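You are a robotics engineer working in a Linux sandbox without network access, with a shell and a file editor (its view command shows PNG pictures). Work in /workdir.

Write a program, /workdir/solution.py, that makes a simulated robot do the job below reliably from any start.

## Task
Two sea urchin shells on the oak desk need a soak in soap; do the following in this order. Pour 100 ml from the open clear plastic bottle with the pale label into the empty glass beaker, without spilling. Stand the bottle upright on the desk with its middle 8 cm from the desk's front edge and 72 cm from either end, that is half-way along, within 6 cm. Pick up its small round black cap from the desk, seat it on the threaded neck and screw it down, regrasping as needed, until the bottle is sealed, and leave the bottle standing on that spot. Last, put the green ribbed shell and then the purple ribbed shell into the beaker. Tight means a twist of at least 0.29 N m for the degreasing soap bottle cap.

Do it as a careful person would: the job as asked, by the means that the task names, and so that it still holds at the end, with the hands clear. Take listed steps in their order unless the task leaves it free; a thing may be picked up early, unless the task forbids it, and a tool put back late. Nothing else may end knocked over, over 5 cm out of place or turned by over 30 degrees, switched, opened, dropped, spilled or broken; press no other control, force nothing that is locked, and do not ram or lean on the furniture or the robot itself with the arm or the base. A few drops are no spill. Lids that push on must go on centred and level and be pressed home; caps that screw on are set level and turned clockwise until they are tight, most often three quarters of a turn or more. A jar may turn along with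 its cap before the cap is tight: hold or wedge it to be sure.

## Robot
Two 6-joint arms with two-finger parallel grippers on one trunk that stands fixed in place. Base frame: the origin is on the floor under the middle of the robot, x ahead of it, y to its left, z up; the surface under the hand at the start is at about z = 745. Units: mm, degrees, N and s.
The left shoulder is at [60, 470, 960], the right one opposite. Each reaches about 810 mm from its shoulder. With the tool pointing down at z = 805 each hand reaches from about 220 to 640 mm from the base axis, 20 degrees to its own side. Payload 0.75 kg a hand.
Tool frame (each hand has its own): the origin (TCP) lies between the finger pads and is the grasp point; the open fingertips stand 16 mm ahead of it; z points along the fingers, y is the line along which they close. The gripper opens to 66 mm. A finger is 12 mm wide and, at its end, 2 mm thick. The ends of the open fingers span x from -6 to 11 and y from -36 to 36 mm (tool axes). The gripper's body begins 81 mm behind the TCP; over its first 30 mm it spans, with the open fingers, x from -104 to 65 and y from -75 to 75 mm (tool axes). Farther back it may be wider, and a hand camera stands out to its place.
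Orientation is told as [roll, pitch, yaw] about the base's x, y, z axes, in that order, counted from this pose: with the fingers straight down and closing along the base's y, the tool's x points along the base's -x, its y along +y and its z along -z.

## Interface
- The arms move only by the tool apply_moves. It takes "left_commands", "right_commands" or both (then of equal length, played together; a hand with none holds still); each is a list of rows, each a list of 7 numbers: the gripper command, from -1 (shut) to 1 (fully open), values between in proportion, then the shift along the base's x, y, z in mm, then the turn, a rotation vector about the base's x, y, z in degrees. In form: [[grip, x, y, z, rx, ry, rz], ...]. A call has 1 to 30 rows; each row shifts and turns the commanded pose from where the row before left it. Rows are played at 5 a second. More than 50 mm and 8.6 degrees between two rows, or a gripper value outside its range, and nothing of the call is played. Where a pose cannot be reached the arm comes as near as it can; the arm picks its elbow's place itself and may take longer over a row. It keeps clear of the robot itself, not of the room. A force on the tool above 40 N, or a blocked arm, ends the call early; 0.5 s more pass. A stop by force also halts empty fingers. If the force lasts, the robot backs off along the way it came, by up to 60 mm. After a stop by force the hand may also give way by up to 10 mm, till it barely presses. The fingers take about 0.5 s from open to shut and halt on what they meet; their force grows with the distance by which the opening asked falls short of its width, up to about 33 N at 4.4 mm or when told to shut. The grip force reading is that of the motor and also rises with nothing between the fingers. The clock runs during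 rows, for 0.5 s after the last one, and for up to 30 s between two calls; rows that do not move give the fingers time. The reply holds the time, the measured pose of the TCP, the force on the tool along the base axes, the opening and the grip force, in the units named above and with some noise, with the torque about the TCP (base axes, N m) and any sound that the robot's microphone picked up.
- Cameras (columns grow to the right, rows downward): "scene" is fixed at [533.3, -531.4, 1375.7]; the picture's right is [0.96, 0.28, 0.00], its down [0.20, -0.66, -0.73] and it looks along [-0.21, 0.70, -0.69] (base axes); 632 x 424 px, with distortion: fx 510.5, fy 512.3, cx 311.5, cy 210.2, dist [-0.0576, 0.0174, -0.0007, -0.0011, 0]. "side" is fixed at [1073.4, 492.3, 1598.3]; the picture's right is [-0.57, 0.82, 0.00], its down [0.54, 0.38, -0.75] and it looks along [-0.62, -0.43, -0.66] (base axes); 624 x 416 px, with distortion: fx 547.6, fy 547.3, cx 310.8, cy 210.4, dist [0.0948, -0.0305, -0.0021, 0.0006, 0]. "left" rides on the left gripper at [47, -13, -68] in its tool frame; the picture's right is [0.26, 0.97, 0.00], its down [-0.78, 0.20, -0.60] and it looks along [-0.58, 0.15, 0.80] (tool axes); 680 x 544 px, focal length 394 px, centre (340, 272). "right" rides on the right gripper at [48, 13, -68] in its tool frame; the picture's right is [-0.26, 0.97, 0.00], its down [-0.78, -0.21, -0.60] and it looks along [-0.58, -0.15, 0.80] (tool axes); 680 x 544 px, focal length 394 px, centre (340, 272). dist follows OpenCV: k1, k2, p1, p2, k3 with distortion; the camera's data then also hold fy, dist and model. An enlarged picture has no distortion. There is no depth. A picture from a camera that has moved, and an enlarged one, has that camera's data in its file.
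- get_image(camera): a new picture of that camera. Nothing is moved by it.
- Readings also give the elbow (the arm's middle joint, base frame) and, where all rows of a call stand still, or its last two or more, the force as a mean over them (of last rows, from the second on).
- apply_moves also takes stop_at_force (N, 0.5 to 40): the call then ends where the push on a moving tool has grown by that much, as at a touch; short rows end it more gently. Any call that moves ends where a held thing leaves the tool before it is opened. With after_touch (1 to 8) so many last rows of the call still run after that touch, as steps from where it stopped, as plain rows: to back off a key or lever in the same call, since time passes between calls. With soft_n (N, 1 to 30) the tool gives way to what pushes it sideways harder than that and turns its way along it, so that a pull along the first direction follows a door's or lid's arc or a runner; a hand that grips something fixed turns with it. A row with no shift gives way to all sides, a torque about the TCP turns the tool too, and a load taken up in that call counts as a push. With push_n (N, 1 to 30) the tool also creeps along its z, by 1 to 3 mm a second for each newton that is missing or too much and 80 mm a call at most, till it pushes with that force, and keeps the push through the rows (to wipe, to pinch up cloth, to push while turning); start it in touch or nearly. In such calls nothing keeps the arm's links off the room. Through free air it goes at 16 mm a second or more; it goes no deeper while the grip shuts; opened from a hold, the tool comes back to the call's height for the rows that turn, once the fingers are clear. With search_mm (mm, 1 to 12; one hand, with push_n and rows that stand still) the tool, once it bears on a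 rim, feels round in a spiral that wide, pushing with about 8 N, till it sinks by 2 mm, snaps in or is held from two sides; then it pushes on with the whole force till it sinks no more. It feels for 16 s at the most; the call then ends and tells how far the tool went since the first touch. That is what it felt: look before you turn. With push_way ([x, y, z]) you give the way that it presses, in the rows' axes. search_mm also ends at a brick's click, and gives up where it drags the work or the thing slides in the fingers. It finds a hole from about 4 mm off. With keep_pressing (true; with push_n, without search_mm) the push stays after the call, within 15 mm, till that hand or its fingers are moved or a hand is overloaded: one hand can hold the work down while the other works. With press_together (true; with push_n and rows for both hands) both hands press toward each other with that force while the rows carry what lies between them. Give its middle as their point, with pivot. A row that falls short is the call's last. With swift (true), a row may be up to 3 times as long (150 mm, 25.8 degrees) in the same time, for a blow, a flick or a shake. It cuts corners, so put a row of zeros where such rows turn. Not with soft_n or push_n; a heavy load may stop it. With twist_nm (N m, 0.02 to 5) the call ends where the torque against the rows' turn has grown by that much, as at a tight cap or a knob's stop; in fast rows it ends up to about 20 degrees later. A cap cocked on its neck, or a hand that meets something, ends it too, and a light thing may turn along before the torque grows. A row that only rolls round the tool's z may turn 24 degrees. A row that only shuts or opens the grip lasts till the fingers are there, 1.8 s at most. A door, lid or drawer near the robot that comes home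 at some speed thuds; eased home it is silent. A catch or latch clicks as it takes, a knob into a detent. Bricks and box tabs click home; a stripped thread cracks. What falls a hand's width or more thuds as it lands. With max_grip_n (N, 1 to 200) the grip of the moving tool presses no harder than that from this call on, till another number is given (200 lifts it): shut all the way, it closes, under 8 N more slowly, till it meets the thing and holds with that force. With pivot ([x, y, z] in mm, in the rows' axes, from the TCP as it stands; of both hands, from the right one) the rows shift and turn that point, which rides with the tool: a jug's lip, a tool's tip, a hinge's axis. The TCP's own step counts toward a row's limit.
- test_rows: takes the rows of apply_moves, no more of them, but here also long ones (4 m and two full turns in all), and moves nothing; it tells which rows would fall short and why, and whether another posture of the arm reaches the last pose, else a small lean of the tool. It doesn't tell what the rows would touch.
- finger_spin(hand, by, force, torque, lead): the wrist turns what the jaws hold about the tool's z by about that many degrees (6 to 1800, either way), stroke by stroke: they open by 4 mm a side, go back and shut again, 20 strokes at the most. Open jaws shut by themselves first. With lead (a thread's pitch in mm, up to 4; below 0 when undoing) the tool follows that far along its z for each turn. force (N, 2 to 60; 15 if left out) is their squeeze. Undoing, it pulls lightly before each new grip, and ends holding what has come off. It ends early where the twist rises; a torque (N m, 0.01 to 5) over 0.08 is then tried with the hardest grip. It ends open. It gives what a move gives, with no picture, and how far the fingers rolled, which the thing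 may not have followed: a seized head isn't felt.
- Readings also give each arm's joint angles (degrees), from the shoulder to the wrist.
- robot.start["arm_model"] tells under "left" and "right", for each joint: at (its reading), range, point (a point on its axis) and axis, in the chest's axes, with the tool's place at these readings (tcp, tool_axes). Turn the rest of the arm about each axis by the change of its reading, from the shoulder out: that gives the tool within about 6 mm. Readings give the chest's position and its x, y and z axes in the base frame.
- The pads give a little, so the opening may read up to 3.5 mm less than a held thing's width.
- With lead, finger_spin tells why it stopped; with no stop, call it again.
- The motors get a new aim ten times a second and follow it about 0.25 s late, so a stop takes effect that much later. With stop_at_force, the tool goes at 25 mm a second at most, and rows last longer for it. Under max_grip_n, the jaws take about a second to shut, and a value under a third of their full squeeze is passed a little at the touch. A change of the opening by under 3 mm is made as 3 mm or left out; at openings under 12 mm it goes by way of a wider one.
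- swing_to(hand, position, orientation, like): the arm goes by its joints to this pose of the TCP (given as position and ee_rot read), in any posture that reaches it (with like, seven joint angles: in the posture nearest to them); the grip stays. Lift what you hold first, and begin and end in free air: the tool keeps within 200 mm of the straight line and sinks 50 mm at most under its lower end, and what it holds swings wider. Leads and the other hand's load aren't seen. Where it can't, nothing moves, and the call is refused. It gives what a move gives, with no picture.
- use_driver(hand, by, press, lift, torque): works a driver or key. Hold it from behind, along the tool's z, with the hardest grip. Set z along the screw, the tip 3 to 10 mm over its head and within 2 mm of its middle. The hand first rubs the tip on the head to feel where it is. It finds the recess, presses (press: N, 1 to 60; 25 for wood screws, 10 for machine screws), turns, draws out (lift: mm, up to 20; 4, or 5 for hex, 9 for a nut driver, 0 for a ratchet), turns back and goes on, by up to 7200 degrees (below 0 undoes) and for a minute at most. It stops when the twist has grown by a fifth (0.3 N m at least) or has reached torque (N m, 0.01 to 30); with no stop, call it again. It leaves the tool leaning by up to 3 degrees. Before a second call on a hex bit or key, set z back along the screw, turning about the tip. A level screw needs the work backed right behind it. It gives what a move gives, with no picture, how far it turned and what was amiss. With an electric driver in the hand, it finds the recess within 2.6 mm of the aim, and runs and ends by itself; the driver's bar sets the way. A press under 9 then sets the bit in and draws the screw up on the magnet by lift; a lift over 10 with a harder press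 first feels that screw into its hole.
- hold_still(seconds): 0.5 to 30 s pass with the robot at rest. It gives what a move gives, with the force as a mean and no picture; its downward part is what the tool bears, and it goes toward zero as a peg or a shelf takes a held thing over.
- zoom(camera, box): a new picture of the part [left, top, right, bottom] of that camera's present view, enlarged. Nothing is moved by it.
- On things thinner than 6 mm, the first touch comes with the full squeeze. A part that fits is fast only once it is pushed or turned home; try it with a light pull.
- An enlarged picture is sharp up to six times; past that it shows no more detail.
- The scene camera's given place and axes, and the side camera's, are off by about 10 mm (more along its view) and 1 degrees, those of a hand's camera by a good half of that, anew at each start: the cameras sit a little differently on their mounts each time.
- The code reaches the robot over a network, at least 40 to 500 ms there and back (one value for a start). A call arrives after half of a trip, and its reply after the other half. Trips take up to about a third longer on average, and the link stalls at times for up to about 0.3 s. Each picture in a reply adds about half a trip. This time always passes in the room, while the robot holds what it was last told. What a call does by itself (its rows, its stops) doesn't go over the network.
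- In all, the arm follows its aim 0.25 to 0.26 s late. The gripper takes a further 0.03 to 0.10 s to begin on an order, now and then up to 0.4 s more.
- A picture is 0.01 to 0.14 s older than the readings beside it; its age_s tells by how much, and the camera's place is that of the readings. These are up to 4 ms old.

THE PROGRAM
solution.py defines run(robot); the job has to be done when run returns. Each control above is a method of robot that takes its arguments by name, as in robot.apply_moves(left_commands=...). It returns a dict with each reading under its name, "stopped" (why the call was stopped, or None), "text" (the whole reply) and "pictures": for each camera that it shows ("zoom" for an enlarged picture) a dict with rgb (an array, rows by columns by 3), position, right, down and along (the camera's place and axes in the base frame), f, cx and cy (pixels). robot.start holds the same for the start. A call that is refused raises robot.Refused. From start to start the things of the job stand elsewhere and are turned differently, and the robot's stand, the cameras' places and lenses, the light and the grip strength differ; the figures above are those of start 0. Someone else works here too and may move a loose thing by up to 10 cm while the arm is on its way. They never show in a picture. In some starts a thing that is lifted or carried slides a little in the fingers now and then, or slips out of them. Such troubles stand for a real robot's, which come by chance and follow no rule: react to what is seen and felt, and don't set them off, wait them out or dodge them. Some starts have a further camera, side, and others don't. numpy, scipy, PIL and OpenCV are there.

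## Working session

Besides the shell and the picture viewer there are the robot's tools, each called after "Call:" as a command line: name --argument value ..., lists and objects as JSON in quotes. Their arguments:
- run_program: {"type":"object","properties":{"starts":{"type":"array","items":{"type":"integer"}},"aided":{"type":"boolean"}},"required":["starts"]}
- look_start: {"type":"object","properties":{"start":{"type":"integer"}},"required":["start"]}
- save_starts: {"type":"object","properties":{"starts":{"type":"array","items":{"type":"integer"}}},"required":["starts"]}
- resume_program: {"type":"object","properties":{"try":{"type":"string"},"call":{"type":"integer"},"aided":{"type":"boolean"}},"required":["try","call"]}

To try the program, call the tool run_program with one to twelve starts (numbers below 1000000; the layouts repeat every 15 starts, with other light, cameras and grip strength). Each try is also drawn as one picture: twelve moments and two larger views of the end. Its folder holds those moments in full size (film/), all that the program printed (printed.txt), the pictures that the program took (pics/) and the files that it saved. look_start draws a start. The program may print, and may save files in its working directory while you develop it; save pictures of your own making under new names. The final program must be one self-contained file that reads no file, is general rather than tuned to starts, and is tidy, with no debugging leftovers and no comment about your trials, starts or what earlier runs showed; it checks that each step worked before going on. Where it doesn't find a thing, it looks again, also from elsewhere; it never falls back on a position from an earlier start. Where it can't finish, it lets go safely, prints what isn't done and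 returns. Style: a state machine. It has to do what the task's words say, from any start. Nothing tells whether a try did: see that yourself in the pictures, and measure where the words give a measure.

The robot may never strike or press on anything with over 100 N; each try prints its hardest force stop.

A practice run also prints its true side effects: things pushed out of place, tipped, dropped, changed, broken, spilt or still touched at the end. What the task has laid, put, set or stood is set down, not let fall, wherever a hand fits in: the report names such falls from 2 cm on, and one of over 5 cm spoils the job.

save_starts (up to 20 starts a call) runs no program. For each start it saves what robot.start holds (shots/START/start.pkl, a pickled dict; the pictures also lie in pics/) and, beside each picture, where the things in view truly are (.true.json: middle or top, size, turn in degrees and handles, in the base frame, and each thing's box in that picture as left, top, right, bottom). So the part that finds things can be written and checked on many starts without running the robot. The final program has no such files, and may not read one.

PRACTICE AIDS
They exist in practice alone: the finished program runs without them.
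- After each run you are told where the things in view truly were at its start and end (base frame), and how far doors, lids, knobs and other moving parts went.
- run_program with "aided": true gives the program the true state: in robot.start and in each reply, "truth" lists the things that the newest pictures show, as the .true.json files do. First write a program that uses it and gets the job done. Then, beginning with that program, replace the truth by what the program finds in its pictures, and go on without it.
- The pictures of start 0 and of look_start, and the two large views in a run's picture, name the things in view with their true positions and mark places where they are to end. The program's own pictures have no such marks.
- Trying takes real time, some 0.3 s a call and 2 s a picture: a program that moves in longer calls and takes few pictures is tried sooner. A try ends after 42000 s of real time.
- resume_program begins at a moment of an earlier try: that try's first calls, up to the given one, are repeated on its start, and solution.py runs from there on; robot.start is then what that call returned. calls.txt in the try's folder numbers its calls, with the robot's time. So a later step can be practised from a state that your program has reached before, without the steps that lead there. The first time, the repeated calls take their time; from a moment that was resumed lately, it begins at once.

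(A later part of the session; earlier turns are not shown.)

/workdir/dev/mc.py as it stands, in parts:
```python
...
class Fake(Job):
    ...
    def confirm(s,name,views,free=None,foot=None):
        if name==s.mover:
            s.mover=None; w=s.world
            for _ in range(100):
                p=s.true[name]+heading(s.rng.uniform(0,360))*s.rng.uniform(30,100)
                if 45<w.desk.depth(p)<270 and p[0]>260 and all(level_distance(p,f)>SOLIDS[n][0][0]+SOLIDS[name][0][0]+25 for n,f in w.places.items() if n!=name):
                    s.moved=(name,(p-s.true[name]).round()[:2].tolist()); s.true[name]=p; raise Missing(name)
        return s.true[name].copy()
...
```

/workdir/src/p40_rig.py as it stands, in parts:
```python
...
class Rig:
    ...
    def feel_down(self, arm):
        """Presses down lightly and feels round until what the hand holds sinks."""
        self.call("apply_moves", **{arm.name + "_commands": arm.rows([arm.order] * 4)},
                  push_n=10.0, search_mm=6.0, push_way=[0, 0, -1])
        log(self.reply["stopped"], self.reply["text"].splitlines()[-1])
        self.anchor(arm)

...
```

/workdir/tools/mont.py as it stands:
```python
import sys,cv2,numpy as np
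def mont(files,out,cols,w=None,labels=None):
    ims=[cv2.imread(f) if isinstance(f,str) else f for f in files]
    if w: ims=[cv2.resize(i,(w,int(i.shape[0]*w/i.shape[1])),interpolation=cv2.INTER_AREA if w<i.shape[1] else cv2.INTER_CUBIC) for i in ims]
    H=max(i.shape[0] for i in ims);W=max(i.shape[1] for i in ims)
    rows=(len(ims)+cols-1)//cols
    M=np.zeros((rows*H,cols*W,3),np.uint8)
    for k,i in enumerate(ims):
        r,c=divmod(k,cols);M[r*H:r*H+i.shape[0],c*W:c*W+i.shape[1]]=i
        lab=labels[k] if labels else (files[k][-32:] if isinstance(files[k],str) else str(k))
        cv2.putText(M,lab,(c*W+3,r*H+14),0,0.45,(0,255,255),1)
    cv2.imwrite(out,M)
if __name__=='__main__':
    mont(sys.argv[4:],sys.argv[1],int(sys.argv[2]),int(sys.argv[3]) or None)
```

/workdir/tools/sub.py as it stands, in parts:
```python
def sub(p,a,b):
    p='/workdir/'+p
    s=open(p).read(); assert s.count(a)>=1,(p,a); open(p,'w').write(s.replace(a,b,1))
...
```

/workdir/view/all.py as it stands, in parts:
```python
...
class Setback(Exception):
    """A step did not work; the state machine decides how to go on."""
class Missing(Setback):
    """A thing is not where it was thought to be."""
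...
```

```bash
cd /workdir && cat src/p80_pour.py src/p85_cap.py
```

```text
# ---------------------------------------------------------------------------
# Pouring
# ---------------------------------------------------------------------------

BOTTLE_HEIGHT, NECK_RADIUS = 158.0, 13.0
# For each tilt, where the lip goes: how far short of the beaker's axis, how far over its rim.
TILTS = (0.0, 20.0, 40.0, 55.0, 65.0, 75.0, 85.0, 100.0)
LIP_SHORT = (88.0, 66.0, 42.0, 24.0, 14.0, 12.0, 11.0, 9.0)
LIP_OVER = (98.0, 98.0, 89.0, 70.0, 52.0, 33.0, 22.0, 17.0)
POURING_HOLDS = [Hold.planned("bottle", dip, 75.0, (0.0, 0.0, -5.0), -1.0) for dip in (16.0, 23.0)]


def pour_pose(hold, beaker, azimuth, side, tilt):
    """The tool's pose for the bottle tilted to the hand's left (side 1) or right (-1)."""
    tilt = np.asarray(tilt, float)
    frame = axis_turn(2, azimuth)
    axes = frame @ axis_turn(0, -side * tilt) @ hold.upright
    lip = hold.foot + np.array([0.0, side * NECK_RADIUS, BOTTLE_HEIGHT]) @ hold.upright
    short, over = (np.interp(tilt, TILTS, table)[..., None] for table in (LIP_SHORT, LIP_OVER))
    aim = beaker + (SHAPES["beaker"].height + over) * UP - side * short * frame[..., 1]
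    return aim - axes @ lip, axes


@dataclass
class PourWay:
    cost: float
    azimuth: float
    side: float


def pour_ways(world, arm, hold, start):
    """Ways to tilt the bottle, brought from start, over the beaker; the best come first."""
    beaker, ways = world.places["beaker"], []
    azimuths, awkward = azimuths_for(arm, beaker, 50.0)
    for side in (1.0, -1.0):
        places, axes = pour_pose(hold, beaker, azimuths[:, None], side, np.arange(0.0, 105.0, 8.0))
        joints = arm.kin.inverse(places, axes, hold.bend)
        in_sight = 3.0 * side * arm.side        # the bottle had best be beyond the watcher
        cost = awkward + in_sight + 0.02 * level_distance(places[:, 0], start) + np.maximum(
            way_cost(world, arm, joints, 5.0, opening=58.0, load=NO_LOAD, ignore=("bottle",)),
            way_cost(world, arm, joints, 8.0, opening=58.0, load=hold.load,
                     ignore=("bottle", "beaker")))
        ways += [PourWay(*way, side) for way in zip(cost, azimuths) if np.isfinite(way[0])]
    return sorted(ways, key=lambda way: way.cost)


class Gauge:
    """Reads the beaker's content in the pictures of a camera that stands still.

    On the near wall the surface shows as a thin bright line, and the glass bottom as two.
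    On the far wall the dark soap ends sharply at the height of the surface."""

    RADIUS, ML_PER_MM = 32.85, 3.39
    STEP = 0.2
    HEIGHTS = np.arange(-8.0, 66.0, STEP)

    def __init__(self, foot):
        self.foot = foot
        self.bottom_seen = np.zeros_like(self.HEIGHTS)      # the best sign of it at each height

    def walls(self, view):
        """Log colours on the near and on the far wall, along slightly slanted level lines:
        by height, slant and spoke."""
        across = np.linspace(-1.0, 1.0, 33)
        spokes = self.RADIUS * heading(bearing(self.foot - view.origin) + 42.0 * across)
        heights = self.HEIGHTS[:, None, None] + np.outer(np.linspace(-3.0, 3.0, 25), across)
        rungs = self.foot + heights[..., None] * UP
        logs = np.log(cv2.GaussianBlur(view.rgb.astype(np.float32), (0, 0), 1.0) + 8.0)
        return [sampled(logs, view.project(points).reshape(len(rungs), -1, 2)).reshape(rungs.shape)
                for points in (rungs - spokes, rungs + spokes)]

    def above(self, values, height):
        return np.roll(values, -round(height / self.STEP), axis=0)

    @staticmethod
    def share(contrast):
        """About what share of each line's spokes has a clear contrast."""
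        return np.nan_to_num(np.tanh(contrast / 0.15)).clip(0.0).mean(axis=-1)

    def read(self, view):
        """The content in ml; 0 while there is no more than a puddle."""
        near, far = self.walls(view)
        grey, red, heights = near.mean(axis=-1), far[..., 0], self.HEIGHTS
        line = self.share(grey - np.maximum(self.above(grey, -0.8), self.above(grey, 0.8)))
        edge = self.share(self.above(red, 0.8) - self.above(red, -0.8) - 0.03).max(axis=1)
        bottom_seen = np.maximum(self.bottom_seen, (line + self.above(line, -1.4)).max(axis=1))
        bottom = heights[(bottom_seen * (heights < 11.0)).argmax()]
        surface = line.max(axis=1) + 0.5 * ndimage.maximum_filter1d(edge, 21)
        surface *= (heights > bottom + 6.5) & (heights < 62.0)
        content = self.ML_PER_MM * (heights[surface.argmax()] - bottom) * (surface.max() > 0.72)
        if content > 45.0:          # a puddle's rim may pass for the bottom
            self.bottom_seen = bottom_seen
        return content


class Pouring:
    """One pour, watched by the other hand's camera.

    The soap clings in the neck until the bottle is tipped some degrees past the tilt at
    which it stops running. So the bottle is tipped slowly until the first gush comes;
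    for the rest it is tipped briefly too far and left at the tilt that gives the amount."""

    FIRST_TILT, LAST_TILT = 76.0, 104.0
    BLIND_TILT = 95.0               # with nothing seen by then, the watcher looks from elsewhere
    ML_PER_DEGREE = 10.5
    CLING = 7.5                     # degrees from where it stops to where it starts anew
    FIRST_GUSH, CLOSE_ENOUGH = 26.0, 5.0

    def __init__(self, crew, arm, way, before=None):
        """If a pour was broken off, before is that one."""
        self.crew, self.arm, self.way = crew, arm, way
        self.watcher = crew.other(arm)
        self.beaker = crew.world.places["beaker"]
        self.tilt = self.content = 0.0
        self.stops_at = before.stops_at if before else 0.0
        self.blind_sights = before.blind_sights if before else []
        self.width = self.overview = self.gauge = None
        self.reads = []

    def pose(self, tilt):
        return pour_pose(self.arm.hold, self.beaker, self.way.azimuth, self.way.side, tilt)

    def joints(self, tilts):
        return self.arm.kin.inverse(*self.pose(tilts), self.arm.hold.bend)

    def crowd(self):
        """Balls over all that the pouring arm sweeps through."""
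        return self.crew.world.balls(self.arm, self.joints(np.arange(0.0, 105.0, 13.0)))

    def vantages(self):
        """The watcher's postures, the best first: near, low, and with oak behind the beaker."""
        world, target = self.crew.world, self.beaker + 30.0 * UP
        joints, eyes = world.vantages(self.watcher, target, (230, 280, 340, 400, 470),
                                      (15, 20, 26, 33), ("beaker",), self.crowd(), 34.0)
        sights = unit(target - eyes)
        cost = (np.abs(np.degrees(np.arcsin(-sights[:, 2])) - 20.0)
                + 0.06 * np.linalg.norm(target - eyes, axis=1)
                + 25.0 * (sights @ world.desk.inward).clip(0.0)
                + 0.04 * joint_distance(joints, self.watcher.joints)
                + sum(50.0 * (sights @ blind > 0.95) for blind in self.blind_sights))
        return joints[np.argsort(cost)]

    def watchable(self):
        """Whether the watcher can check the beaker's place from above, then watch it fill."""
        rim = self.beaker + SHAPES["beaker"].height * UP
        above, _ = self.crew.world.vantages(self.watcher, rim, *RIM_SIGHTS, ("beaker",),
                                            self.crowd())
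        return len(above) > 10 and len(self.vantages()) > 10

    def picture(self):
        corners = np.vstack([circle(42.0, 12) + self.beaker + z * UP for z in (-5.0, 90.0)])
        return self.crew.zoom(self.overview, corners)

    def swing(self, tilt):
        count = int(abs(tilt - self.tilt) / 4.0) + 2
        path = self.joints(np.linspace(self.tilt, tilt, count)[1:])
        self.crew.follow(self.arm, path, speed=20.0, rest=3)
        self.tilt = tilt

    def tip(self, *tilts):
        """Plays one row for each tilt, if the bottle still sits in the fingers as it did."""
        if abs(self.arm.width - self.width) > 1.6:
            raise BadHold("the bottle has slid in the fingers")
        self.crew.send(self.arm, self.arm.orders_along(self.joints(np.array(tilts))))
        self.tilt = tilts[-1]

    def await_calm(self):
        """Reads the beaker's content once nothing more is running into it."""
        for _ in range(12):
            view = self.picture()
            before, self.content = self.content, self.gauge.read(view)
            self.crew.keep("g%d" % self.crew.robot.count, view); self.reads.append(round(self.content))
            if abs(self.content - before) < 2.0:
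                return
            self.crew.pause(1.0)

    def check_places(self):
        """Has the watcher check that the beaker is still there, and that the bottle sits in
        the fingers as it was gripped. Gives the beaker's place as the watcher sees it."""
        crew, arm = self.crew, self.arm
        foot = arm.hold.point(arm.pose)
        bottle, view = crew.measure("bottle", foot, self.watcher, SLANT_SIGHTS,
                                 crew.world.balls(arm, arm.joints, load=NO_LOAD))
        log("watcher sees bottle", None if bottle is None else bottle - foot); crew.keep("collar", view)
        beaker, _ = crew.measure("beaker", self.beaker, self.watcher, RIM_SIGHTS, self.crowd())
        log("watcher sees", None if beaker is None else beaker - self.beaker)
        if beaker is None or level_distance(beaker, self.beaker) > 12.0:
            raise Missing("beaker")
        if bottle is None or level_distance([foot, foot + beaker - self.beaker], bottle).min() > 9.0:
            raise BadHold("the bottle has slid in the fingers")
        self.width = arm.width
        return beaker

    def aim(self):
        """Brings the bottle's mouth over the beaker, and takes the watcher to where it has a
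        good sight of the beaker's lower half."""
        crew = self.crew
        crew.carry(self.arm, *self.pose(0.0))
        crew.ring("carried", self.arm)
        seen = self.check_places()
        self.swing(self.FIRST_TILT)
        crew.settle(self.arm, self.joints(self.tilt), 1.0)
        crew.ring("tilted", self.arm)
        rim = circle(60.0, 8) + seen + SHAPES["beaker"].height * UP
        crew.confirm("beaker", [crew.zoom(crew.look(self.watcher), rim)], foot=seen)
        crew.go(self.watcher, self.vantages()[0], within=3.0)
        self.overview, self.gauge = crew.look(self.watcher), Gauge(seen)

    def fill(self):
        """Pours until the beaker holds the amount; what it holds is then in content."""
        self.await_calm()
        limit = min(self.BLIND_TILT + 3.0 * len(self.blind_sights), self.LAST_TILT)
        while self.content < self.FIRST_GUSH and self.tilt < limit:
            self.tip(*[self.tilt + 1.0] * 3)
            self.await_calm()
            self.stops_at = max(self.stops_at, self.tilt)
        log("first gush", self.tilt, self.reads); self.reads = []
        if self.content < self.FIRST_GUSH:
            self.blind_sights.append(unit(self.beaker + 30.0 * UP - self.overview.origin))
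            raise Setback("no soap is seen in the beaker")
        if self.tilt < self.stops_at - 2.0:
            self.swing(self.stops_at - 2.0)
        if self.content < POUR_ML - 35.0:
            rest = self.stops_at + (POUR_ML - 12.0 - self.content) / self.ML_PER_DEGREE
            self.gush(max(self.stops_at + self.CLING, rest), 3, rest)
        cling = self.CLING
        while self.content < POUR_ML - self.CLOSE_ENOUGH:
            if self.stops_at > self.LAST_TILT or cling > 2.0 * self.CLING:
                raise Setback("no more soap comes")
            cling += 0.7 * (self.gush(self.stops_at + cling, 1, self.stops_at - 2.0) < 2.5)

    def gush(self, peak, rows, rest):
        """Tips the bottle to peak for so many rows, then back to rest; gives the gain in ml."""
        before = self.content
        self.tip((self.tilt + peak) / 2.0, *[peak] * rows, (peak + rest) / 2.0, rest, rest)
        self.await_calm()
        log("tip", "%.1f %.1f %.1f" % (self.stops_at, peak - self.stops_at, rest), rows, self.reads); self.reads = []
        if self.content < before - 10.0:
            raise Missing("beaker", "no longer shows what was in it")
        self.stops_at += (self.content - before) / self.ML_PER_DEGREE
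        return self.content - before


# ---------------------------------------------------------------------------
# Capping
# ---------------------------------------------------------------------------

COLLAR_DEPTH = BOTTLE_HEIGHT - SHAPES["bottle"].height
# Level holds of the standing bottle, which leave room over its neck.
STEADYING_HOLDS = [Hold.planned("bottle", dip, height, (0.0, 0.0, -2.0), -1.0)
                   for dip, height in ((9.0, 80.0), (16.0, 72.0))]


@dataclass
class CapWay:
    cost: float
    steadying: Grasp        # of the bottle, by the other hand
    hold: Hold              # of the cap
    stroke: np.ndarray      # the azimuths through which the hand turns the cap


def sighting_pose(arm, hold, top, azimuth):
    """The tool's pose in which its camera sees the bottle's collar past the held cap."""
    axes = hold.pose(top, azimuth)[1]
    return top - COLLAR_DEPTH * UP - axes @ (arm.camera * [1, 0.3, 1] + [-32.0, 0.0, 175.0]), axes


def strokes(world, arm, hold, top, crowd):
    """The best stroke (cost, azimuths) by which this hold turns a cap on the bottle."""
    azimuths = bearing(top - arm.kin.shoulder) + np.arange(100.0, -101.0, -10.0)
    feet = top + np.array([-14.0, 10.0, 35.0])[:, None] * UP
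    joints = arm.kin.inverse(*hold.pose(feet, azimuths[:, None]), hold.bend)
    sighting = arm.kin.inverse(*sighting_pose(arm, hold, top, azimuths[:, None]), hold.bend)
    costs, to_sight = (way_cost(world, arm, way, opening=50.0, load=NO_LOAD, crowd=crowd,
                                ignore=("bottle", "cap"))
                       for way in (joints, np.hstack([joints[:, -1:], sighting])))
    ways = [(costs[first:first + count].max() + 0.2 * to_sight[first] + 60.0 / (count - 1),
             azimuths[first:first + count])
            for count in (6, 8, 10, 13) for first in range(len(azimuths) - count + 1)]
    return min(ways, key=lambda way: way[0])


def cap_ways(world, foot):
    """Ways to steady the bottle that stands at foot with one hand and cap it with the other."""
    world, cap = world.imagined("bottle", foot), world.places["cap"]
    for holder, capper in itertools.permutations(world.arms):
        grasps = [(grasp_at(world, capper, hold, cap, extra).cost, extra, hold)
                  for hold, extra in fingertip_holds("cap")]
        grasps = sorted((g for g in grasps if np.isfinite(g[0])), key=lambda g: g[0])[:5]
        for steady in STEADYING_HOLDS:
            azimuths, costs = approaches(world, holder, steady, foot)
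            for k in np.argsort(costs)[:np.isfinite(costs).sum()][:9:2]:
                joints = holder.kin.inverse(*steady.pose(foot, azimuths[k]), steady.bend)
                crowd = world.balls(holder, joints, 56.0, NO_LOAD)
                for _, extra, hold in grasps:
                    cost, stroke = strokes(world, capper, hold, foot + BOTTLE_HEIGHT * UP, crowd)
                    if np.isfinite(cost):
                        cost = grasp_at(world, capper, hold, cap, cost + extra, crowd=crowd).cost
                        steadying = Grasp(costs[k], holder, steady, foot, azimuths[k])
                        yield CapWay(costs[k] + cost, steadying, hold, stroke)


class Capping:
    """Seats the held cap on the bottle, which the other hand steadies, and screws it down."""

    SEATED = -6.0           # a cap that is lower than this has slid over the neck
    FIRM, TIGHT = 0.33, 0.55    # twists as read, which includes some of the wrist's friction
    LEAST_TURN, MOST_TURN = 95.0, 900.0

    def __init__(self, crew, arm, stroke):
        self.crew, self.arm, self.stroke = crew, arm, stroke
        self.hold = arm.hold
        self.top = np.r_[crew.world.places["bottle"][:2], arm.hold.taken_from[2] + BOTTLE_HEIGHT]
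        self.cap_height = None      # once it sits on the neck
        self.turned = self.turned_firmly = 0.0

    def pose(self, height, azimuth):
        """The tool's pose with the cap's lower edge this far over the bottle's top."""
        return self.hold.pose(self.top + height * UP, azimuth)

    def joints(self, height, azimuths):
        return self.arm.kin.inverse(*self.pose(height, np.array(azimuths)), self.hold.bend)

    @property
    def height(self):
        return (self.hold.point(self.arm.pose) - self.top)[2]

    @property
    def twist(self):
        """The torque with which the cap resists being turned."""
        along = self.arm.pose[1][:, 2]
        return self.arm.moment @ along / along[2]

    def report(self, tag):
        arm = self.arm
        log(tag, "t %.0f" % self.crew.reply["t"], self.hold.point(arm.pose) - self.top, "az %.0f" % self.hold.azimuth(arm.pose[1]),
            "w", arm.width, self.crew.reply["stopped"], self.crew.tr("bottle"))

    def measure(self):
        """Measures the cap in the fingers and the bottle's neck with the hand's camera."""
        crew, arm = self.crew, self.arm
        self.check_cap(crew.look(arm), 1.0)
        crew.carry(arm, *sighting_pose(arm, self.hold, self.top, self.stroke[0]))
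        view = crew.look(arm); crew.keep("neck", view)
        self.check_cap(view, 0.5)
        foot = crew.confirm("bottle", [view], foot=self.top - BOTTLE_HEIGHT * UP)
        self.top = foot + BOTTLE_HEIGHT * UP

    def check_cap(self, view, trust):
        shift = self.crew.shift_in_hand(self.arm, view)
        if np.linalg.norm(shift) > 4.0:
            raise BadHold("the cap has slid in the fingers")
        self.hold.foot = self.hold.foot + trust * shift

    def lower(self):
        """Lowers the cap, and tells whether it has slid over the neck. If it bears on the
        rim, the hand feels for the way."""
        crew, arm, azimuth = self.crew, self.arm, self.stroke[0]
        crew.ease(arm, *self.pose(20.0, azimuth), within=1.5)
        crew.ease(arm, *self.pose(5.0, azimuth), within=0.6)
        self.report("over"); crew.keep("over", crew.look(arm))
        crew.glide(arm, *self.pose(-8.0, azimuth), speed=2.5, rest=3)
        self.report("first")
        if self.height < -3.5:
            crew.glide(arm, *self.pose(-14.0, azimuth), speed=2.5, rest=3)
        self.report("seated")
        if self.height > self.SEATED:
            crew.feel_down(arm)
            self.report("searched")
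            self.top[:2] = (self.top + self.hold.point(arm.pose))[:2] / 2.0
        return self.height < self.SEATED

    def seat(self):
        """Sets the cap on the neck."""
        for _ in range(2):
            self.measure()
            if self.lower():
                self.arm.hold, self.cap_height = None, self.height
                return
            self.take_off()
        raise BadHold("the cap does not slide over the neck")

    def take_off(self):
        """Turns the cap back and lifts it off."""
        self.arm.hold = self.hold
        self.turn_back(self.height)
        self.crew.glide(self.arm, *self.pose(28.0, self.stroke[0]), speed=6.0)

    def turn_back(self, height):
        """Turns the hand about the neck to the start of its stroke."""
        middle = self.stroke.mean()
        now = middle + wrapped(self.hold.azimuth(self.arm.pose[1]) - middle)
        path = self.joints(height, np.linspace(now, self.stroke[0], 12))
        self.crew.follow(self.arm, path, rest=2)

    def regrip(self):
        """Takes hold of the cap on the neck at the start of a stroke."""
        crew, arm = self.crew, self.arm
        crew.set_grip(arm, 52.0)
        if np.linalg.norm(self.hold.point(arm.pose) - self.top) > 25.0:
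            crew.go(arm, self.joints(35.0, self.stroke[0]), within=2.0)
            crew.ease(arm, *self.pose(self.cap_height, self.stroke[0]))
        self.turn_back(self.cap_height)
        crew.settle(arm, self.joints(self.cap_height, self.stroke[0]), 1.0)
        crew.squeeze(arm, "cap", 200.0)

    def turn(self):
        """One stroke, pressing lightly; tells whether the cap is tight. If the fingers
        are too weak for TIGHT, they slip on the cap at a twist that is still enough."""
        azimuths, twist, before = np.arange(self.stroke[0] - 5.0, self.stroke[-1] - 1.0, -5.0), 0.0, 0.0
        path = self.joints(self.cap_height - 3.0, azimuths)
        trace = []
        while len(path) and not (before > 0.2 and twist > self.TIGHT) and self.turned_firmly < 25.0:
            part, path = np.split(path, [1 if twist > 0.2 else 3])
            self.crew.send(self.arm, self.arm.orders_along(part))
            before, twist = twist, self.twist
            self.turned += 5.0 * len(part)
            self.turned_firmly += 5.0 * (twist > self.FIRM)
            trace.append("%.0f:%.2f" % (self.turned, twist))
        log(*trace); self.report("turned")
        self.cap_height = max(self.height, self.cap_height - 1.3)
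        return (before > 0.2 and twist > self.TIGHT) or self.turned_firmly >= 25.0

    def screw(self):
        """Turns the cap stroke by stroke until it is tight."""
        self.regrip()
        while not self.turn():
            if self.turned > self.MOST_TURN:
                self.take_off()
                raise BadHold("the cap does not take the thread")
            self.regrip()
        if self.turned < self.LEAST_TURN:
            self.take_off()
            raise BadHold("the cap is cocked")
        self.crew.set_grip(self.arm, 52.0)
        self.crew.keep("tight", self.crew.look(self.arm))
```

```bash
cd /workdir && cat src/p88_shell.py src/p90_job.py; cat dev/lib.py
```

```text
# ---------------------------------------------------------------------------
# Shells
# ---------------------------------------------------------------------------

RELEASE_PLAY = 5.0          # the fingers open by this much to let a shell go
RELAY_COST = 15.0
HOVER = 35.0                # a shell waits this far over the place where it is let go


def finger_points(opening):
    """Points along the outer edges of both fingers, tool axes."""
    table = np.array(FINGER[::-1], float)
    z = np.arange(-50.0, 17.0, 2.0)
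    low, high, outer = (np.interp(z, table[:, 0], table[:, k]) for k in (1, 2, 4))
    return np.vstack([np.column_stack([x, side * (outer + opening / 2.0 - 33.0), z])
                      for x in (low, high) for side in (1.0, -1.0)])


def release_place(hold, axes, opening):
    """Where the tool, turned like axes, holds a shell lowest in the beaker's mouth; from
    the beaker's foot."""
    middle = axes @ (hold.foot + SHAPES[hold.name].height * hold.axis)
    fingers = finger_points(opening + 1.0) @ axes.T - middle
    too_wide = np.hypot(fingers[:, 0], fingers[:, 1]) > Gauge.RADIUS - 3.0
    return (SHAPES["beaker"].height + 2.0 - fingers[too_wide, 2].min()) * UP - middle


@dataclass
class Drop:
    cost: float
    axes: np.ndarray
    bend: float


def drops(world, arm, hold):
    """Ways for this arm to lower a shell into the beaker's mouth."""
    beaker = world.places["beaker"]
    azimuths, awkward = azimuths_for(arm, beaker)
    for dip, bend in itertools.product((90.0, 80.0, 70.0, 60.0, 50.0, 42.0), (1.0, -1.0)):
        axes = tool_axes(azimuths, dip)
        offset = release_place(hold, tool_axes(0.0, dip), 47.0)
        places = beaker + axis_turn(2, azimuths) @ offset
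        joints = arm.kin.inverse(places[:, None] + np.array([0.0, HOVER])[:, None] * UP,
                                 axes[:, None], bend)
        costs = awkward + (90.0 - dip) / 4.0 + way_cost(
            world, arm, joints, opening=48.0, load=NO_LOAD, ignore=("beaker", hold.name))
        yield Drop(costs.min(), axes[costs.argmin()], bend)


def shows_afloat(view, name, beaker):
    """Whether the view shows this shell in the beaker, bright on the dark soap."""
    points = beaker + 38.0 * UP + np.array([circle(radius, 24) for radius in (8, 16, 22, 27)])
    tone = sampled(tones(view), view.project(points))
    log("afloat", name, np.mean((SHAPES[name].shade(tone) > 0.15) & (tone[..., 0] > 3.7)))
    return np.mean((SHAPES[name].shade(tone) > 0.15) & (tone[..., 0] > 3.7)) > 0.08


def best_grasp(world, arm, name, foot):
    return min((grasp_at(world, arm, hold, foot, extra) for hold, extra in fingertip_holds(name)),
               key=lambda way: way.cost)


@dataclass
class ShellWay:
    cost: float
    grasp: Grasp
    relay: Grasp | None     # how the shell is first laid down for the other hand


def shell_ways(world, name):
    for arm, other in itertools.permutations(world.arms):
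        grasp = best_grasp(world, arm, name, world.places[name])
        direct, second = (min(drop.cost for drop in drops(world, hand, grasp.hold))
                          for hand in (arm, other))
        yield ShellWay(grasp.cost + direct, grasp, None)
        if np.isfinite(grasp.cost) and second + RELAY_COST < direct:
            for foot in world.free_spots(name)[:5]:
                relay = grasp_at(world, arm, grasp.hold, foot)
                cost = relay.cost + best_grasp(world, other, name, foot).cost + second
                yield ShellWay(grasp.cost + cost + RELAY_COST, grasp, relay)



# ---------------------------------------------------------------------------
# The job
# ---------------------------------------------------------------------------

SHELLS = ("green shell", "purple shell")
POURING, STANDING = "pour the soap", "stand the bottle on its spot"
CAPPING, SOAKING = "screw the cap down", "put the {} into the beaker"
SPOT_PLAY = (22.0, 38.0)    # the bottle may be stood so far off the spot, to be in reach
SPOT_LIMIT = 47.0           # found farther off than this, it is stood anew


class Job(Handler):
    """The state machine. Each state is a method that gives the name of the next one, or
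    raises a Setback; then the hands recover and the state is tried again."""

    # Where a state needs a thing in the hand: the state that fetches it.
    FETCHED_BY = {"aim_bottle": "take_bottle", "pour": "take_bottle",
                  "stand_bottle": "take_bottle", "seat_cap": "take_cap",
                  "pass_shell": "take_shell", "drop_shell": "take_shell"}
    MOST_VISITS = 9         # to any one state

    def __init__(self, robot):
        super().__init__(robot)
        self.to_do = [POURING, STANDING, CAPPING, *map(SOAKING.format, SHELLS)]
        self.shells = list(SHELLS)
        self.holds_tried = np.zeros(2 * len(POURING_HOLDS))
        self.holder = None      # the arm that steadies the bottle
        self.pouring = self.cap_way = self.capping = self.relay = None

    def run(self, state="survey"):
        visits, trouble = collections.Counter(), None
        while state != "done":
            visits[state] += 1
            if visits[state] > self.MOST_VISITS:
                self.give_up()
                break
            try:
                if trouble:
                    state = self.recover(state, trouble)
                self.checkpoint(state)
                state, trouble = getattr(self, state)(), None
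            except Setback as setback:
                print(f"Setback in {state}: {setback}")
                log(f"SETBACK in {state}: {setback}")
                trouble = setback
        print("Not done: " + "; ".join(self.to_do) if self.to_do else "The job is done.")

    @property
    def carrier(self):
        return next((arm for arm in self.arms if arm.hold), None)

    def tick_off(self, step):
        self.to_do = [other for other in self.to_do if other != step]

    @property
    def busy(self):
        return [arm for arm in self.arms if arm.hold or arm is self.holder]

    def recover(self, state, trouble):
        """Clears the empty hands away, lays down what has slid, finds what is missing, and
        gives the state to go on in."""
        missing = trouble.name if isinstance(trouble, Missing) else None
        if self.carrier and self.carrier.hold.name == missing:
            self.withdraw(self.carrier)
        self.end_pouring(rise=70.0 * (missing == "beaker"))
        if missing == "bottle":
            self.holder = None
        for arm in self.arms:
            if arm not in self.busy:
                self.withdraw(arm)
        if self.carrier and (isinstance(trouble, BadHold) or state in self.FETCHED_BY.values()):
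            self.put_back(self.carrier)
        if missing in SHELLS and state != "take_shell":
            return "check_shell"
        if missing and not self.search(missing, self.busy):
            raise Setback(f"the {missing} was not found")
        if self.carrier:
            return {"pour": "aim_bottle", "screw_cap": "seat_cap"}.get(state, state)
        if state == "screw_cap" and "cap" in self.world.places:
            return "take_cap"
        return self.FETCHED_BY.get(state, state)

    def end_pouring(self, rise=0.0):
        """Turns the bottle upright again, so much higher than it was, if it is tilted."""
        pouring = self.pouring
        if pouring and pouring.tilt:
            if self.carrier:
                pouring.beaker = pouring.beaker + rise * UP
                pouring.swing(0.0)
            pouring.tilt = 0.0

    def give_up(self):
        """Sets down what is held and clears the hands."""
        with contextlib.suppress(Setback):
            self.end_pouring()
            if self.carrier:
                self.put_back(self.carrier)
        for arm in sorted(self.arms, key=lambda arm: arm is self.holder):
            with contextlib.suppress(Setback):
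                self.withdraw(arm)

    def survey(self):
        """Calibrates the arms, and finds the things and the desk."""
        self.calibrate()
        self.find_things()
        self.find_desk()
        for name in SHAPES:
            if name not in self.world.places and not self.search(name):
                raise Setback(f"the {name} was not found")
        return "take_bottle"

    def feet(self):
        """Places for the bottle, on or near the asked spot, each with the cost of the work
        that is left to do round it."""
        spot = np.r_[self.world.desk.spot[:2], self.world.top]
        for foot in np.vstack([spot, *(spot + circle(radius, 8) for radius in SPOT_PLAY)]):
            world = self.world.imagined("bottle", foot)
            cost = (level_distance(foot, spot) / 14.0) ** 2
            if CAPPING in self.to_do:
                cost += least_cost(cap_ways(world, foot))
            for name in self.shells:
                cost += min(least_cost(best_grasp(world, arm, name, world.places[name])
                                       for arm in self.arms), 200.0)
            yield foot, cost

    def standing(self, arm, hold, feet):
        """The best way to stand the bottle, held like this, on one of feet."""
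        return min((grasp_at(self.world, arm, hold, foot, cost) for foot, cost in feet),
                   key=lambda way: way.cost)

    def take_bottle(self):
        world, ways, feet = self.world, [], list(self.feet())
        foot, to_pour = world.places["bottle"], POURING in self.to_do
        for tried, (arm, hold) in zip(self.holds_tried, itertools.product(self.arms, POURING_HOLDS)):
            cost = 25.0 * tried + self.standing(arm, hold, feet).cost
            if to_pour:
                cost += least_cost(pour_ways(world, arm, hold, foot))
            ways.append(grasp_at(world, arm, hold, foot, cost))
        way = cheapest(ways, "take the bottle")
        if to_pour:
            self.locate("beaker", way.arm)
        self.pick_up(way)
        self.holds_tried += [other is way for other in ways]
        self.ring("lifted", way.arm)
        return "aim_bottle" if to_pour else "stand_bottle"

    def aim_bottle(self):
        arm = self.carrier
        for way in pour_ways(self.world, arm, arm.hold, arm.pose[0]):
            self.pouring = Pouring(self, arm, way, self.pouring)
            if self.pouring.watchable():
                self.pouring.aim()
                return "pour"
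        raise BadHold("there is no way to pour")

    def pour(self):
        pouring = self.pouring
        pouring.fill()
        self.tick_off(POURING)
        print(f"Poured {pouring.content:.0f} ml.")
        self.end_pouring()
        self.keep("gend", pouring.picture()); log("end read", pouring.gauge.read(self.kept["gend"])); self.kept["bk"] = pouring.beaker; self.ring("poured", self.carrier)
        self.park(pouring.watcher)
        return "stand_bottle"

    def stand_bottle(self):
        arm = self.carrier
        way = cheapest([self.standing(arm, arm.hold, self.feet())], "stand the bottle", BadHold)
        self.set_down(arm, way.foot, way.azimuth)
        self.park(arm)
        return "steady_bottle" if CAPPING in self.to_do else "inspect"

    def steady_bottle(self):
        """One hand takes hold of the standing bottle, after the other has measured its place."""
        places = self.world.places
        ways = [way for way in cap_ways(self.world, places["bottle"]) if np.isfinite(way.cost)]
        if not ways or level_distance(places["bottle"], self.world.desk.spot) > SPOT_LIMIT:
            return "take_bottle"
        self.cap_way = way = cheapest(ways, "cap the bottle")
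        log("cap way", way.cost, way.steadying.arm.name, way.steadying.azimuth, way.hold.axis, way.hold.bend, way.stroke[[0, -1]])
        holder = way.steadying.arm
        self.locate("bottle", self.other(holder))
        seen = places["bottle"]
        self.park(self.other(holder))
        self.grasp(way.steadying)
        log("holder less capper", places["bottle"] - seen, way.steadying.hold.point(holder.pose) - seen)
        if level_distance(places["bottle"], seen) < 7.0:
            places["bottle"] = np.r_[seen[:2], places["bottle"][2]]
        self.holder = holder
        self.tick_off(STANDING)
        return "take_cap"

    def take_cap(self):
        if self.holder is None:
            return "steady_bottle"
        capper = self.other(self.holder)
        way = grasp_at(self.world, capper, self.cap_way.hold, self.world.places["cap"],
                       crowd=self.world.crowd(capper))
        if not np.isfinite(way.cost):
            return "free_bottle"
        self.pick_up(way)
        return "seat_cap"

    def seat_cap(self):
        capping = Capping(self, self.carrier, self.cap_way.stroke)
        capping.seat()
        self.capping = capping
        return "screw_cap"

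    def screw_cap(self):
        self.capping.screw()
        self.tick_off(CAPPING)
        self.shapes["bottle"] = CAPPED_BOTTLE
        return "free_bottle"

    def free_bottle(self):
        for arm in (self.other(self.holder), self.holder):
            self.withdraw(arm)
        self.holder = None
        return "steady_bottle" if CAPPING in self.to_do else "take_shell"

    def take_shell(self):
        way = cheapest(shell_ways(self.world, self.shells[0]), f"take the {self.shells[0]}")
        arm, self.relay = way.grasp.arm, way.relay
        log("shell way", self.shells[0], arm.name, way.cost, way.grasp.hold.axis, way.relay and way.relay.foot)
        self.park(self.other(arm))
        if self.relay is None:
            self.locate("beaker", arm)
        self.pick_up(way.grasp)
        return "drop_shell" if self.relay is None else "pass_shell"

    def pass_shell(self):
        """Lays the shell down within the other hand's reach."""
        self.set_down(self.carrier, self.relay.foot, self.relay.azimuth)
        return "take_shell"

    def drop_shell(self):
        """Lowers the shell into the beaker as far as the fingers fit, and lets it go."""
        arm, places = self.carrier, self.world.places
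        hold, opening = arm.hold, arm.width + RELEASE_PLAY
        drop = cheapest(drops(self.world, arm, hold), "reach the beaker", BadHold)
        place = places["beaker"] + release_place(hold, drop.axes, opening)
        self.go(arm, arm.kin.inverse(place + HOVER * UP, drop.axes, drop.bend), within=2.0)
        self.check_hold(arm)
        view = self.look(arm)
        hold.foot = hold.foot + self.shift_in_hand(arm, view)
        places["beaker"] = self.confirm("beaker", [view])
        place = places["beaker"] + release_place(hold, drop.axes, opening)
        self.ease(arm, place + 18.0 * UP, drop.axes)
        self.confirm("beaker", [self.look(arm)])
        self.ease(arm, place, drop.axes)
        self.check_hold(arm)
        arm.hold = None
        self.set_grip(arm, opening)
        self.glide(arm, place + HOVER * UP, speed=8.0)
        self.set_grip(arm, FULL_OPENING)
        return "check_shell"

    def check_shell(self):
        """Looks for the shell in the beaker and, if it is not there, on the desk."""
        name, beaker = self.shells[0], self.world.places["beaker"]
        for arm in sorted(self.arms, key=lambda arm: level_distance(arm.pose[0], beaker)):
            view = self.look_at(arm, beaker + 70.0 * UP, *CLOSE_SIGHTS, ("beaker",))
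            if view and shows_afloat(view, name, beaker):
                self.keep("after" + name[0], view)
                self.world.places.pop(name, None)
                self.tick_off(SOAKING.format(self.shells.pop(0)))
                return "take_shell" if self.shells else "inspect"
            self.park(arm)
        if not self.search(name):
            raise Setback(f"the {name} was not found")
        return "take_shell"

    def inspect(self):
        """Checks that the capped bottle is still on its spot, and clears the hands."""
        places = self.world.places
        arms = sorted(self.arms, key=lambda arm: level_distance(arm.pose[0], places["bottle"]))
        self.park(arms[1])
        self.locate("bottle", arms[0])
        self.park(arms[0])
        if level_distance(places["bottle"], self.world.desk.spot) > SPOT_LIMIT:
            self.to_do = [STANDING]
            return "take_bottle"
        self.tick_off(STANDING)
        return "done"


def run(robot):
    Job(robot).run()
import glob,pickle,sys,os
exec(compile(''.join(open(f).read() for f in sorted(glob.glob('/workdir/src/p*.py'))),'/workdir/view/all.py','exec'))
open('/workdir/view/all.py','w').write(''.join(open(f).read() for f in sorted(glob.glob('/workdir/src/p*.py'))))
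np.set_printoptions(suppress=True,linewidth=200,precision=2)

import warnings; warnings.simplefilter('ignore')
sys.path.insert(0,'/workdir/tools')
from mont import mont
LAY={0:(-135,(488,92),(459,-39),(625,99),(566,170),(450,-164),(523,-81)),1:(-90,(380,210),(397,89),(510,349),(380,320),(506,-53),(555,114)),2:(-135,(488,92),(430,-4),(547,20),(566,170),(349,-168),(503,-81)),3:(-90,(330,210),(419,256),(510,262),(330,320),(444,22),(445,124)),4:(-90,(380,160),(449,250),(534,135),(380,270),(458,-26),(425,85)),5:(-90,(380,160),(373,69),(525,296),(380,270),(463,88),(518,150)),6:(-135,(488,21),(439,-120),(601,-107),(566,99),(438,-282),(522,-185)),7:(-90,(380,210),(393,246),(525,279),(380,320),(475,21),(554,42)),8:(-90,(380,160),(431,148),(541,299),(380,270),(528,-48),(463,44)),9:(-90,(430,160),(496,107),(587,247),(430,270),(471,0),(546,-20)),10:(-90,(330,210),(390,48),(433,253),(330,320),(487,0),(428,143)),11:(-135,(382,-85),(427,-188),(521,-63),(460,-7),(337,-248),(418,-291)),12:(-135,(488,21),(392,-66),(606,-68),(566,99),(405,-285),(535,-176)),13:(-90,(330,160),(384,169),(501,187),(330,270),(433,-16),(511,99)),14:(-90,(330,210),(323,75),(461,258),(330,320),(420,58),(497,110))}
NAMES=['goal','bottle','beaker','cap','green shell','purple shell']
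def true_xy(s,name): return np.array(LAY[s%15][1+NAMES.index(name)],float)
def load_cal(s):
    arms,V,*_=pickle.load(open(f'/workdir/runs/006_start{s}/cal.pkl','rb'))
    for v in V: v.place()
    return arms,V
def fake_world(s):
    st=pickle.load(open(f'/workdir/shots/{s%15}/start.pkl','rb'))
    arms=[Arm(n,st) for n in ('left','right')]
    for a in arms: a.motor=a.home.copy()
    w=World(arms)
    w.places={n:np.r_[true_xy(s,n),745.] for n in NAMES[1:]}
    w.desk=Desk(np.r_[true_xy(s,'goal'),745.],heading(LAY[s%15][0]+90.))
    return arms,w
_LOG=[None]
def log(*a):
    if _LOG[0] is None: _LOG[0]=open('out.txt','w') if not os.getcwd().endswith('dev') else sys.stdout
    print(*a,file=_LOG[0],flush=True)
def load_run(path):
    key,arms,world,views,pairs,cov=pickle.load(open(path,'rb'))
    for v in views: v.tones=None
    return arms,world,views
def dev_crew(robot,cls=None):
    """a crew with the cached calibration of this start"""
    c=(cls or Crew)(robot)
    key=np.r_[robot.start['left_position'],robot.start['right_position']]
    for path in sorted(glob.glob('/workdir/dev/cache/*.pkl')):
        k,zs,places,top,spot,inward,s=pickle.load(open(path,'rb'))
        if np.abs(k-key).max()<1.0:
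            for a,(z,m,e) in zip(c.arms,zs): a.zero,a.mount,a.extra_lead=z,m,e
            c.world.places,c.world.top,c.world.desk=places,top,Desk(spot,inward)
            c.s=s
            for a in c.arms: c.park(a)
            return c
    raise RuntimeError('no cache')
def save(name,view):
    rgb=view.rgb if hasattr(view,'rgb') else view
    cv2.imwrite(name,rgb[...,::-1])
def truth(reply,*words):
    return [(t['name'],t.get('centre'),{k:v for k,v in t.items() if k not in('name','centre','size','box','yaw','foot_top_z')}) for t in reply.get('truth',[]) if any(w in t['name'] for w in words)]
def _keep(self,name,view):
    self.__dict__.setdefault('kept',{})[name]=view; view.tones=None
    save(name+'.png',view); pickle.dump(self.kept,open('kept.pkl','wb'))
def _tr(self,word):
    if 'truth' not in self.robot.start: return ''
    out={}
    for cam in ('scene','left'):
        for t in self.robot.get_image(camera=cam).get('truth',[]):
            if word in t['name']: out[tuple(t['centre'])]={k:v for k,v in t.items() if k not in('name','centre','size','box','foot_top_z')}
        if out: break
    return out
Crew.keep=_keep; Crew.tr=_tr
class Counting:
    def __init__(s,r,n=0): s._r=r; s.count=n
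    def __getattr__(s,k):
        v=getattr(s._r,k)
        if k in('start','Refused'): return v
        def f(**a):
            s.count+=1; r=v(**a)
            if r.get('sound') or 'ound' in r.get('text','').replace('around',''): log('SOUND',s.count,r['text'][-160:].replace('\n',' '))
            return r
        return f
def _checkpoint(self,state):
    self.pause(0.5)
    log('##',state,'call',self.robot.count,'t %.0f'%self.reply['t'])
    r,k,cal=self.robot,self.__dict__.pop('kept',{}),self.calibration; self.robot=None; self.calibration=None
    pickle.dump((self,state,r.count),open('cp_%.2f.pkl'%self.reply['t'],'wb')); self.robot,self.kept,self.calibration=r,k,cal
def _ring(self,tag,arm):
    t=self.tr('soap bottle'); c=arm.hold.point(arm.pose,79.)
    if t:
        k=min(t,key=lambda k:np.linalg.norm(c-k)); ax=arm.pose[1]@arm.hold.axis
        log('truth',tag,np.array(k)-c,'tilt',t[k]['tilt'],'vs %.0f'%np.degrees(np.arccos(ax[2])),'w',arm.width)
    v=self.look(arm); self.keep('own'+tag,v); self.kept['hold'+tag]=(copy.copy(arm.hold),arm.pose)
Job.checkpoint=_checkpoint; Crew.ring=_ring
def _keep(self,name,view):
    self.__dict__.setdefault('kept',{})[name]=view; view.tones=None
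Crew.keep=_keep
def dev_run(robot,cached=True,state='take_bottle',prep=None):
    import traceback
    c=None
    try:
        if robot.start['t']>0:
            path=sorted(glob.glob('/workdir/runs/*/cp_%.2f.pkl'%robot.start['t']))[-1]
            c,state,n=pickle.load(open(path,'rb')); c.robot=Counting(robot,n)
        else:
            try: assert cached; c=dev_crew(Counting(robot),Job)
            except (RuntimeError,AssertionError): c=Job(Counting(robot)); state='survey'
        if prep: state=prep(c) or state
        c.run(state)
        if 'truth' not in robot.start: pass
    except Exception: log(traceback.format_exc()[-900:]); print('EXC')
    pickle.dump(getattr(c,'kept',{}),open('kept.pkl','wb')); log('END')
```

```bash
cd /workdir && cat dev/mc.py dev/t_mc1.py tools/sub.py; ls runs | tail -15; df -h /workdir | tail -1
```

```text
"""planner Monte Carlo with a kinematic fake robot"""
from lib import *
import lib,time,traceback,io
class FakeRobot:
    class Refused(Exception): pass
    def __init__(s,start): s.start=start; s.count=0
class V:
    def __init__(s,arm):
        p,a=arm.pose; s.origin=p+a@arm.camera; s.axes=a; s.arm=arm; s.rgb=None
class Fake(Job):
    def __init__(s,seed,move=0.5,quiet=True):
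        s.lay=seed%15; r=s.rng=np.random.default_rng(seed)
        super().__init__(FakeRobot(pickle.load(open(f'/workdir/shots/{s.lay}/start.pkl','rb'))))
        for a in s.arms:
            a.zero=r.normal(0,1,6)*ERROR_SPREAD[:6]*.9; a.mount=r.normal(0,1,6)*ERROR_SPREAD[6:]*.8
            a.motor=a.home-a.zero; a.order=a.motor.copy()
        sh=np.r_[r.normal(0,5,2),0.]; w=s.world; w.top=745+r.normal(0,2)
        s.true={n:np.r_[true_xy(s.lay,n),w.top]+sh for n in NAMES[1:]}
        w.places={n:p.copy() for n,p in s.true.items()}
        w.desk=Desk(np.r_[true_xy(s.lay,'goal'),w.top]+sh+np.r_[r.normal(0,4,2),0],heading(LAY[s.lay][0]+90.))
        s.mover=r.choice(NAMES[1:]) if r.random()<move else None; s.moved=None
        s.slide=r.choice(['bottle','cap']) if r.random()<.3*move else None
        s.reply={'t':0,'stopped':None,'left_gripper_force':0,'right_gripper_force':0}; s.events=[]; s.state=None; s.worst=(99,None); s.twist=0; s.swings=0
    def checkpoint(s,state): s.state=state; s.events.append(state)
    def keep(s,*a): pass
    def ring(s,*a): pass
    def tr(s,*a): return ''
    def pause(s,t): pass
    def call(s,*a,**k): pass
    def look(s,arm): return V(arm)
    def zoom(s,v,p): return v
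    def send(s,arm,orders,rest=0,**o):
        orders=arm.playable(orders)
        if np.isnan(orders).any(): raise RuntimeError('nan order')
        if np.abs(np.r_[arm.order[4],orders[:,4]]).min()<5 and len(orders)>1 and np.ptp(orders,axis=0).max()>3: s.events.append('LIMP')
        lo,hi=arm.kin.limits.T
        if (orders<lo-1).any() or (orders>hi+1).any(): s.events.append('LIMIT%s'%np.flatnonzero(((orders<lo-1)|(orders>hi+1)).any(0)))
        s.move(arm,orders)
    def move(s,arm,orders):
        q=orders+arm.zero; w=s.world
        ign=[n for n in w.places if n=='bottle' and (s.holder is not None or 'bottle' in s.state) or n in s.state.replace('shell','green shell purple shell') or n=='beaker' and s.state in('drop_shell','check_shell')]
        c,r,tips=w.balls(arm,q); g=w.gaps(c,r,ign,w.crowd(arm) if s.state not in('seat_cap','screw_cap','free_bottle') or not arm.hold else None).min()
        if g<s.worst[0]: s.worst=(round(float(g),1),s.state)
        arm.order=orders[-1]; arm.motor=orders[-1].copy(); s.reply['t']+=.2*len(orders)+.6
        if s.state=='screw_cap' and arm.width<40: s.twist+=len(orders); a=arm.pose[1][:,2]; arm.moment=a*a[2]*(.6 if s.twist>56 else 0)
        if arm.hold and s.state in('stand_bottle','pass_shell','aim_bottle','seat_cap','pour'):
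            under=w.top-(arm.hold.point(arm.pose)[2])
            if under>0: arm.motor=arm.solve(arm.pose[0]+under*UP,arm.pose[1])-arm.zero
    def swing(s,arm,order): s.swings+=1; s.move(arm,np.linspace(arm.order,order,5))
    def set_grip(s,arm,opening,force=0): arm.width=opening
    def squeeze(s,arm,name,force=None): arm.width={'bottle':54,'cap':32.5}.get(name,40.)
    def let_go(s,arm):
        if arm.hold: s.true[arm.hold.name]=np.r_[arm.hold.point(arm.pose)[:2],s.world.top]
        super().let_go(arm)
    def spot(s,name,views,z,area=None,free=None):
        if name not in s.world.places:
            if s.slide=='bottle': s.slide=None; s.events.append('slide'); return None if len(views)>9 else s.carrier.hold.point(s.carrier.pose)+[15,0,0]
            return s.carrier.hold.point(s.carrier.pose)
        return s.true[name].copy()
    def confirm(s,name,views,free=None,foot=None):
        if name==s.mover:
            s.mover=None; w=s.world
            for _ in range(100):
                p=s.true[name]+heading(s.rng.uniform(0,360))*s.rng.uniform(30,100)
                if 45<w.desk.depth(p)<270 and p[0]>260 and all(level_distance(p,f)>SOLIDS[n][0][0]+SOLIDS[name][0][0]+25 for n,f in w.places.items() if n!=name):
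                    s.moved=(name,(p-s.true[name]).round()[:2].tolist()); s.true[name]=p; raise Missing(name)
        return s.true[name].copy()
    def shift_in_hand(s,arm,view):
        if s.slide==arm.hold.name and s.rng.random()<.6: s.slide=None; s.events.append('slide'); return np.array([6.,0,0])
        return np.zeros(3)
class G:
    backdrop=100
    def __init__(s,*a): pass
    def read(s,v): return 100.
    RADIUS=32.85
def fill(s): s.swing(98.); s.content=100
lib.Gauge=G; Pouring.fill=fill; Pouring.picture=lambda s:None; lib.log=lambda *a:None
lib.refine=lambda sh,v,c,*a,**k:(c,1.,1.); lib.shows_afloat=lambda *a:True
Arm.lead=lambda s,m,w:np.zeros(6); Fake.kept={'gend':None}
def one(seed,move):
    f=Fake(seed,move); t=time.time(); out=io.StringIO()
    try:
        with contextlib.redirect_stdout(out): f.run('take_bottle')
    except Exception: out.write(traceback.format_exc()[-700:])
    lines=[l for l in out.getvalue().splitlines() if not l.startswith('Poured') and 'no longer' not in l and 'has slid' not in l and 'is done' not in l and 'Not done' not in l and 'been moved' not in l]
    lines=[f'{n}x {l}' for l,n in collections.Counter(lines).items()]
    odd=[e for e in set(f.events) if e[0]=='L' or e in('slide','pass_shell')]
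    return f,'%d L%d %s t%.0f cpu%.0f sw%d worst %s %s %s %s'%(seed,seed%15,'ok' if not f.to_do else 'FAIL',f.reply['t'],time.time()-t,f.swings,f.worst,f.moved or '',odd or '',' | '.join(lines))
if __name__=='__main__':
    from multiprocessing import Pool
    a,b,move=int(sys.argv[1]),int(sys.argv[2]),float(sys.argv[3]); every=len(sys.argv)>4
    def job(s): return one(s,move)[1]
    with Pool(2) as p:
        res=p.map(job,range(a,b),1)
    for r in res:
        if every or 'FAIL' in r or 'x ' in r or "'L" in r or 'worst (-' in r: print(r[:420])
    print(sum('FAIL' in r for r in res),'fail of',len(res))
from mc import *
import mc
old=World.route
def route(s,arm,goal,ignore=()):
    r=old(s,arm,goal)
    if r is None:
        c,rad,t=s.balls(arm,goal); g=s.gaps(c,rad,ignore,s.crowd(arm))
        print(' NOROUTE',arm.name,arm.joints.round(0),goal.round(0),s.room(arm,np.array([arm.joints,goal]),crowd=s.crowd(arm)),arm.kin.forward(goal)[0].round(0),'ball',g.argmin(),c[g.argmin()].round(0),file=sys.stderr)
    return r
World.route=route
for s in map(int,sys.argv[2:]): print(one(s,float(sys.argv[1]))[1][:300])
def sub(p,a,b):
    p='/workdir/'+p
    s=open(p).read(); assert s.count(a)>=1,(p,a); open(p,'w').write(s.replace(a,b,1))
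def between(p,a,b,new):
    p='/workdir/'+p
    s=open(p).read(); i=s.index(a); j=s.index(b,i) if b else len(s); open(p,'w').write(s[:i]+new+s[j:])
019_start32
020_start1
021_start33
021_start34
021_start35
021_start36
021_start37
021_start38
021_start39
021_start40
021_start41
021_start42
021_start43
021_start44
022_start44
/dev/vda        252G  3.2G   79G   4% /
```

```bash
cd /workdir && cat > /tmp/e.py <<'EOF'
from sub import *
sub('src/p85_cap.py','''        foot = crew.confirm("bottle", [view], foot=self.top - BOTTLE_HEIGHT * UP)
        self.top = foot + BOTTLE_HEIGHT * UP
''','''        with contextlib.suppress(Missing):      # the held bottle cannot have gone far
            foot = crew.confirm("bottle", [view], foot=self.top - BOTTLE_HEIGHT * UP)
            self.top = foot + BOTTLE_HEIGHT * UP
''')
sub('src/p90_job.py','''        if missing == "bottle":
            self.holder = None
''','')
sub('src/p90_job.py','''        if self.holder is None:
            return "steady_bottle"
''','')
sub('dev/mc.py','''    def swing(s,arm,order)''','''    def feel_down(s,arm): pass
    def anchor(s,arm): pass
    def swing(s,arm,order)''')
sub('dev/mc.py','''        s.move(arm,orders)
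    def move''','''        if s.rng.random()<FAULT and s.faults<3:
            s.faults+=1; s.move(arm,orders[:s.rng.integers(1,len(orders)+1)]); s.events.append('F:'+s.state)
            if arm.hold and s.rng.random()<.4 and not (s.pouring and s.pouring.tilt):
                s.events.append('F:slip'); raise Missing(arm.hold.name,'has slipped out of the fingers')
            raise Setback('injected')
        s.move(arm,orders)
    def move''')
sub('dev/mc.py','''s.swings=0''','''s.swings=0; s.faults=0''')
sub('dev/mc.py','''class FakeRobot:''','''FAULT=float(os.environ.get('FAULT',0))
class FakeRobot:''')
sub('dev/mc.py','''if e[0]=='L' or''','''if e[0] in 'LF' or''')
sub('dev/mc.py','''and 'been moved' not in l''','''and 'been moved' not in l and 'injected' not in l and 'slipped' not in l''')
EOF
PYTHONPATH=tools python /tmp/e.py && cd dev && time OMP_NUM_THREADS=1 timeout 560 python mc.py 0 45 0
```

```text
0 fail of 45
real	3m35.153s
user	7m2.211s
sys	0m2.347s
```

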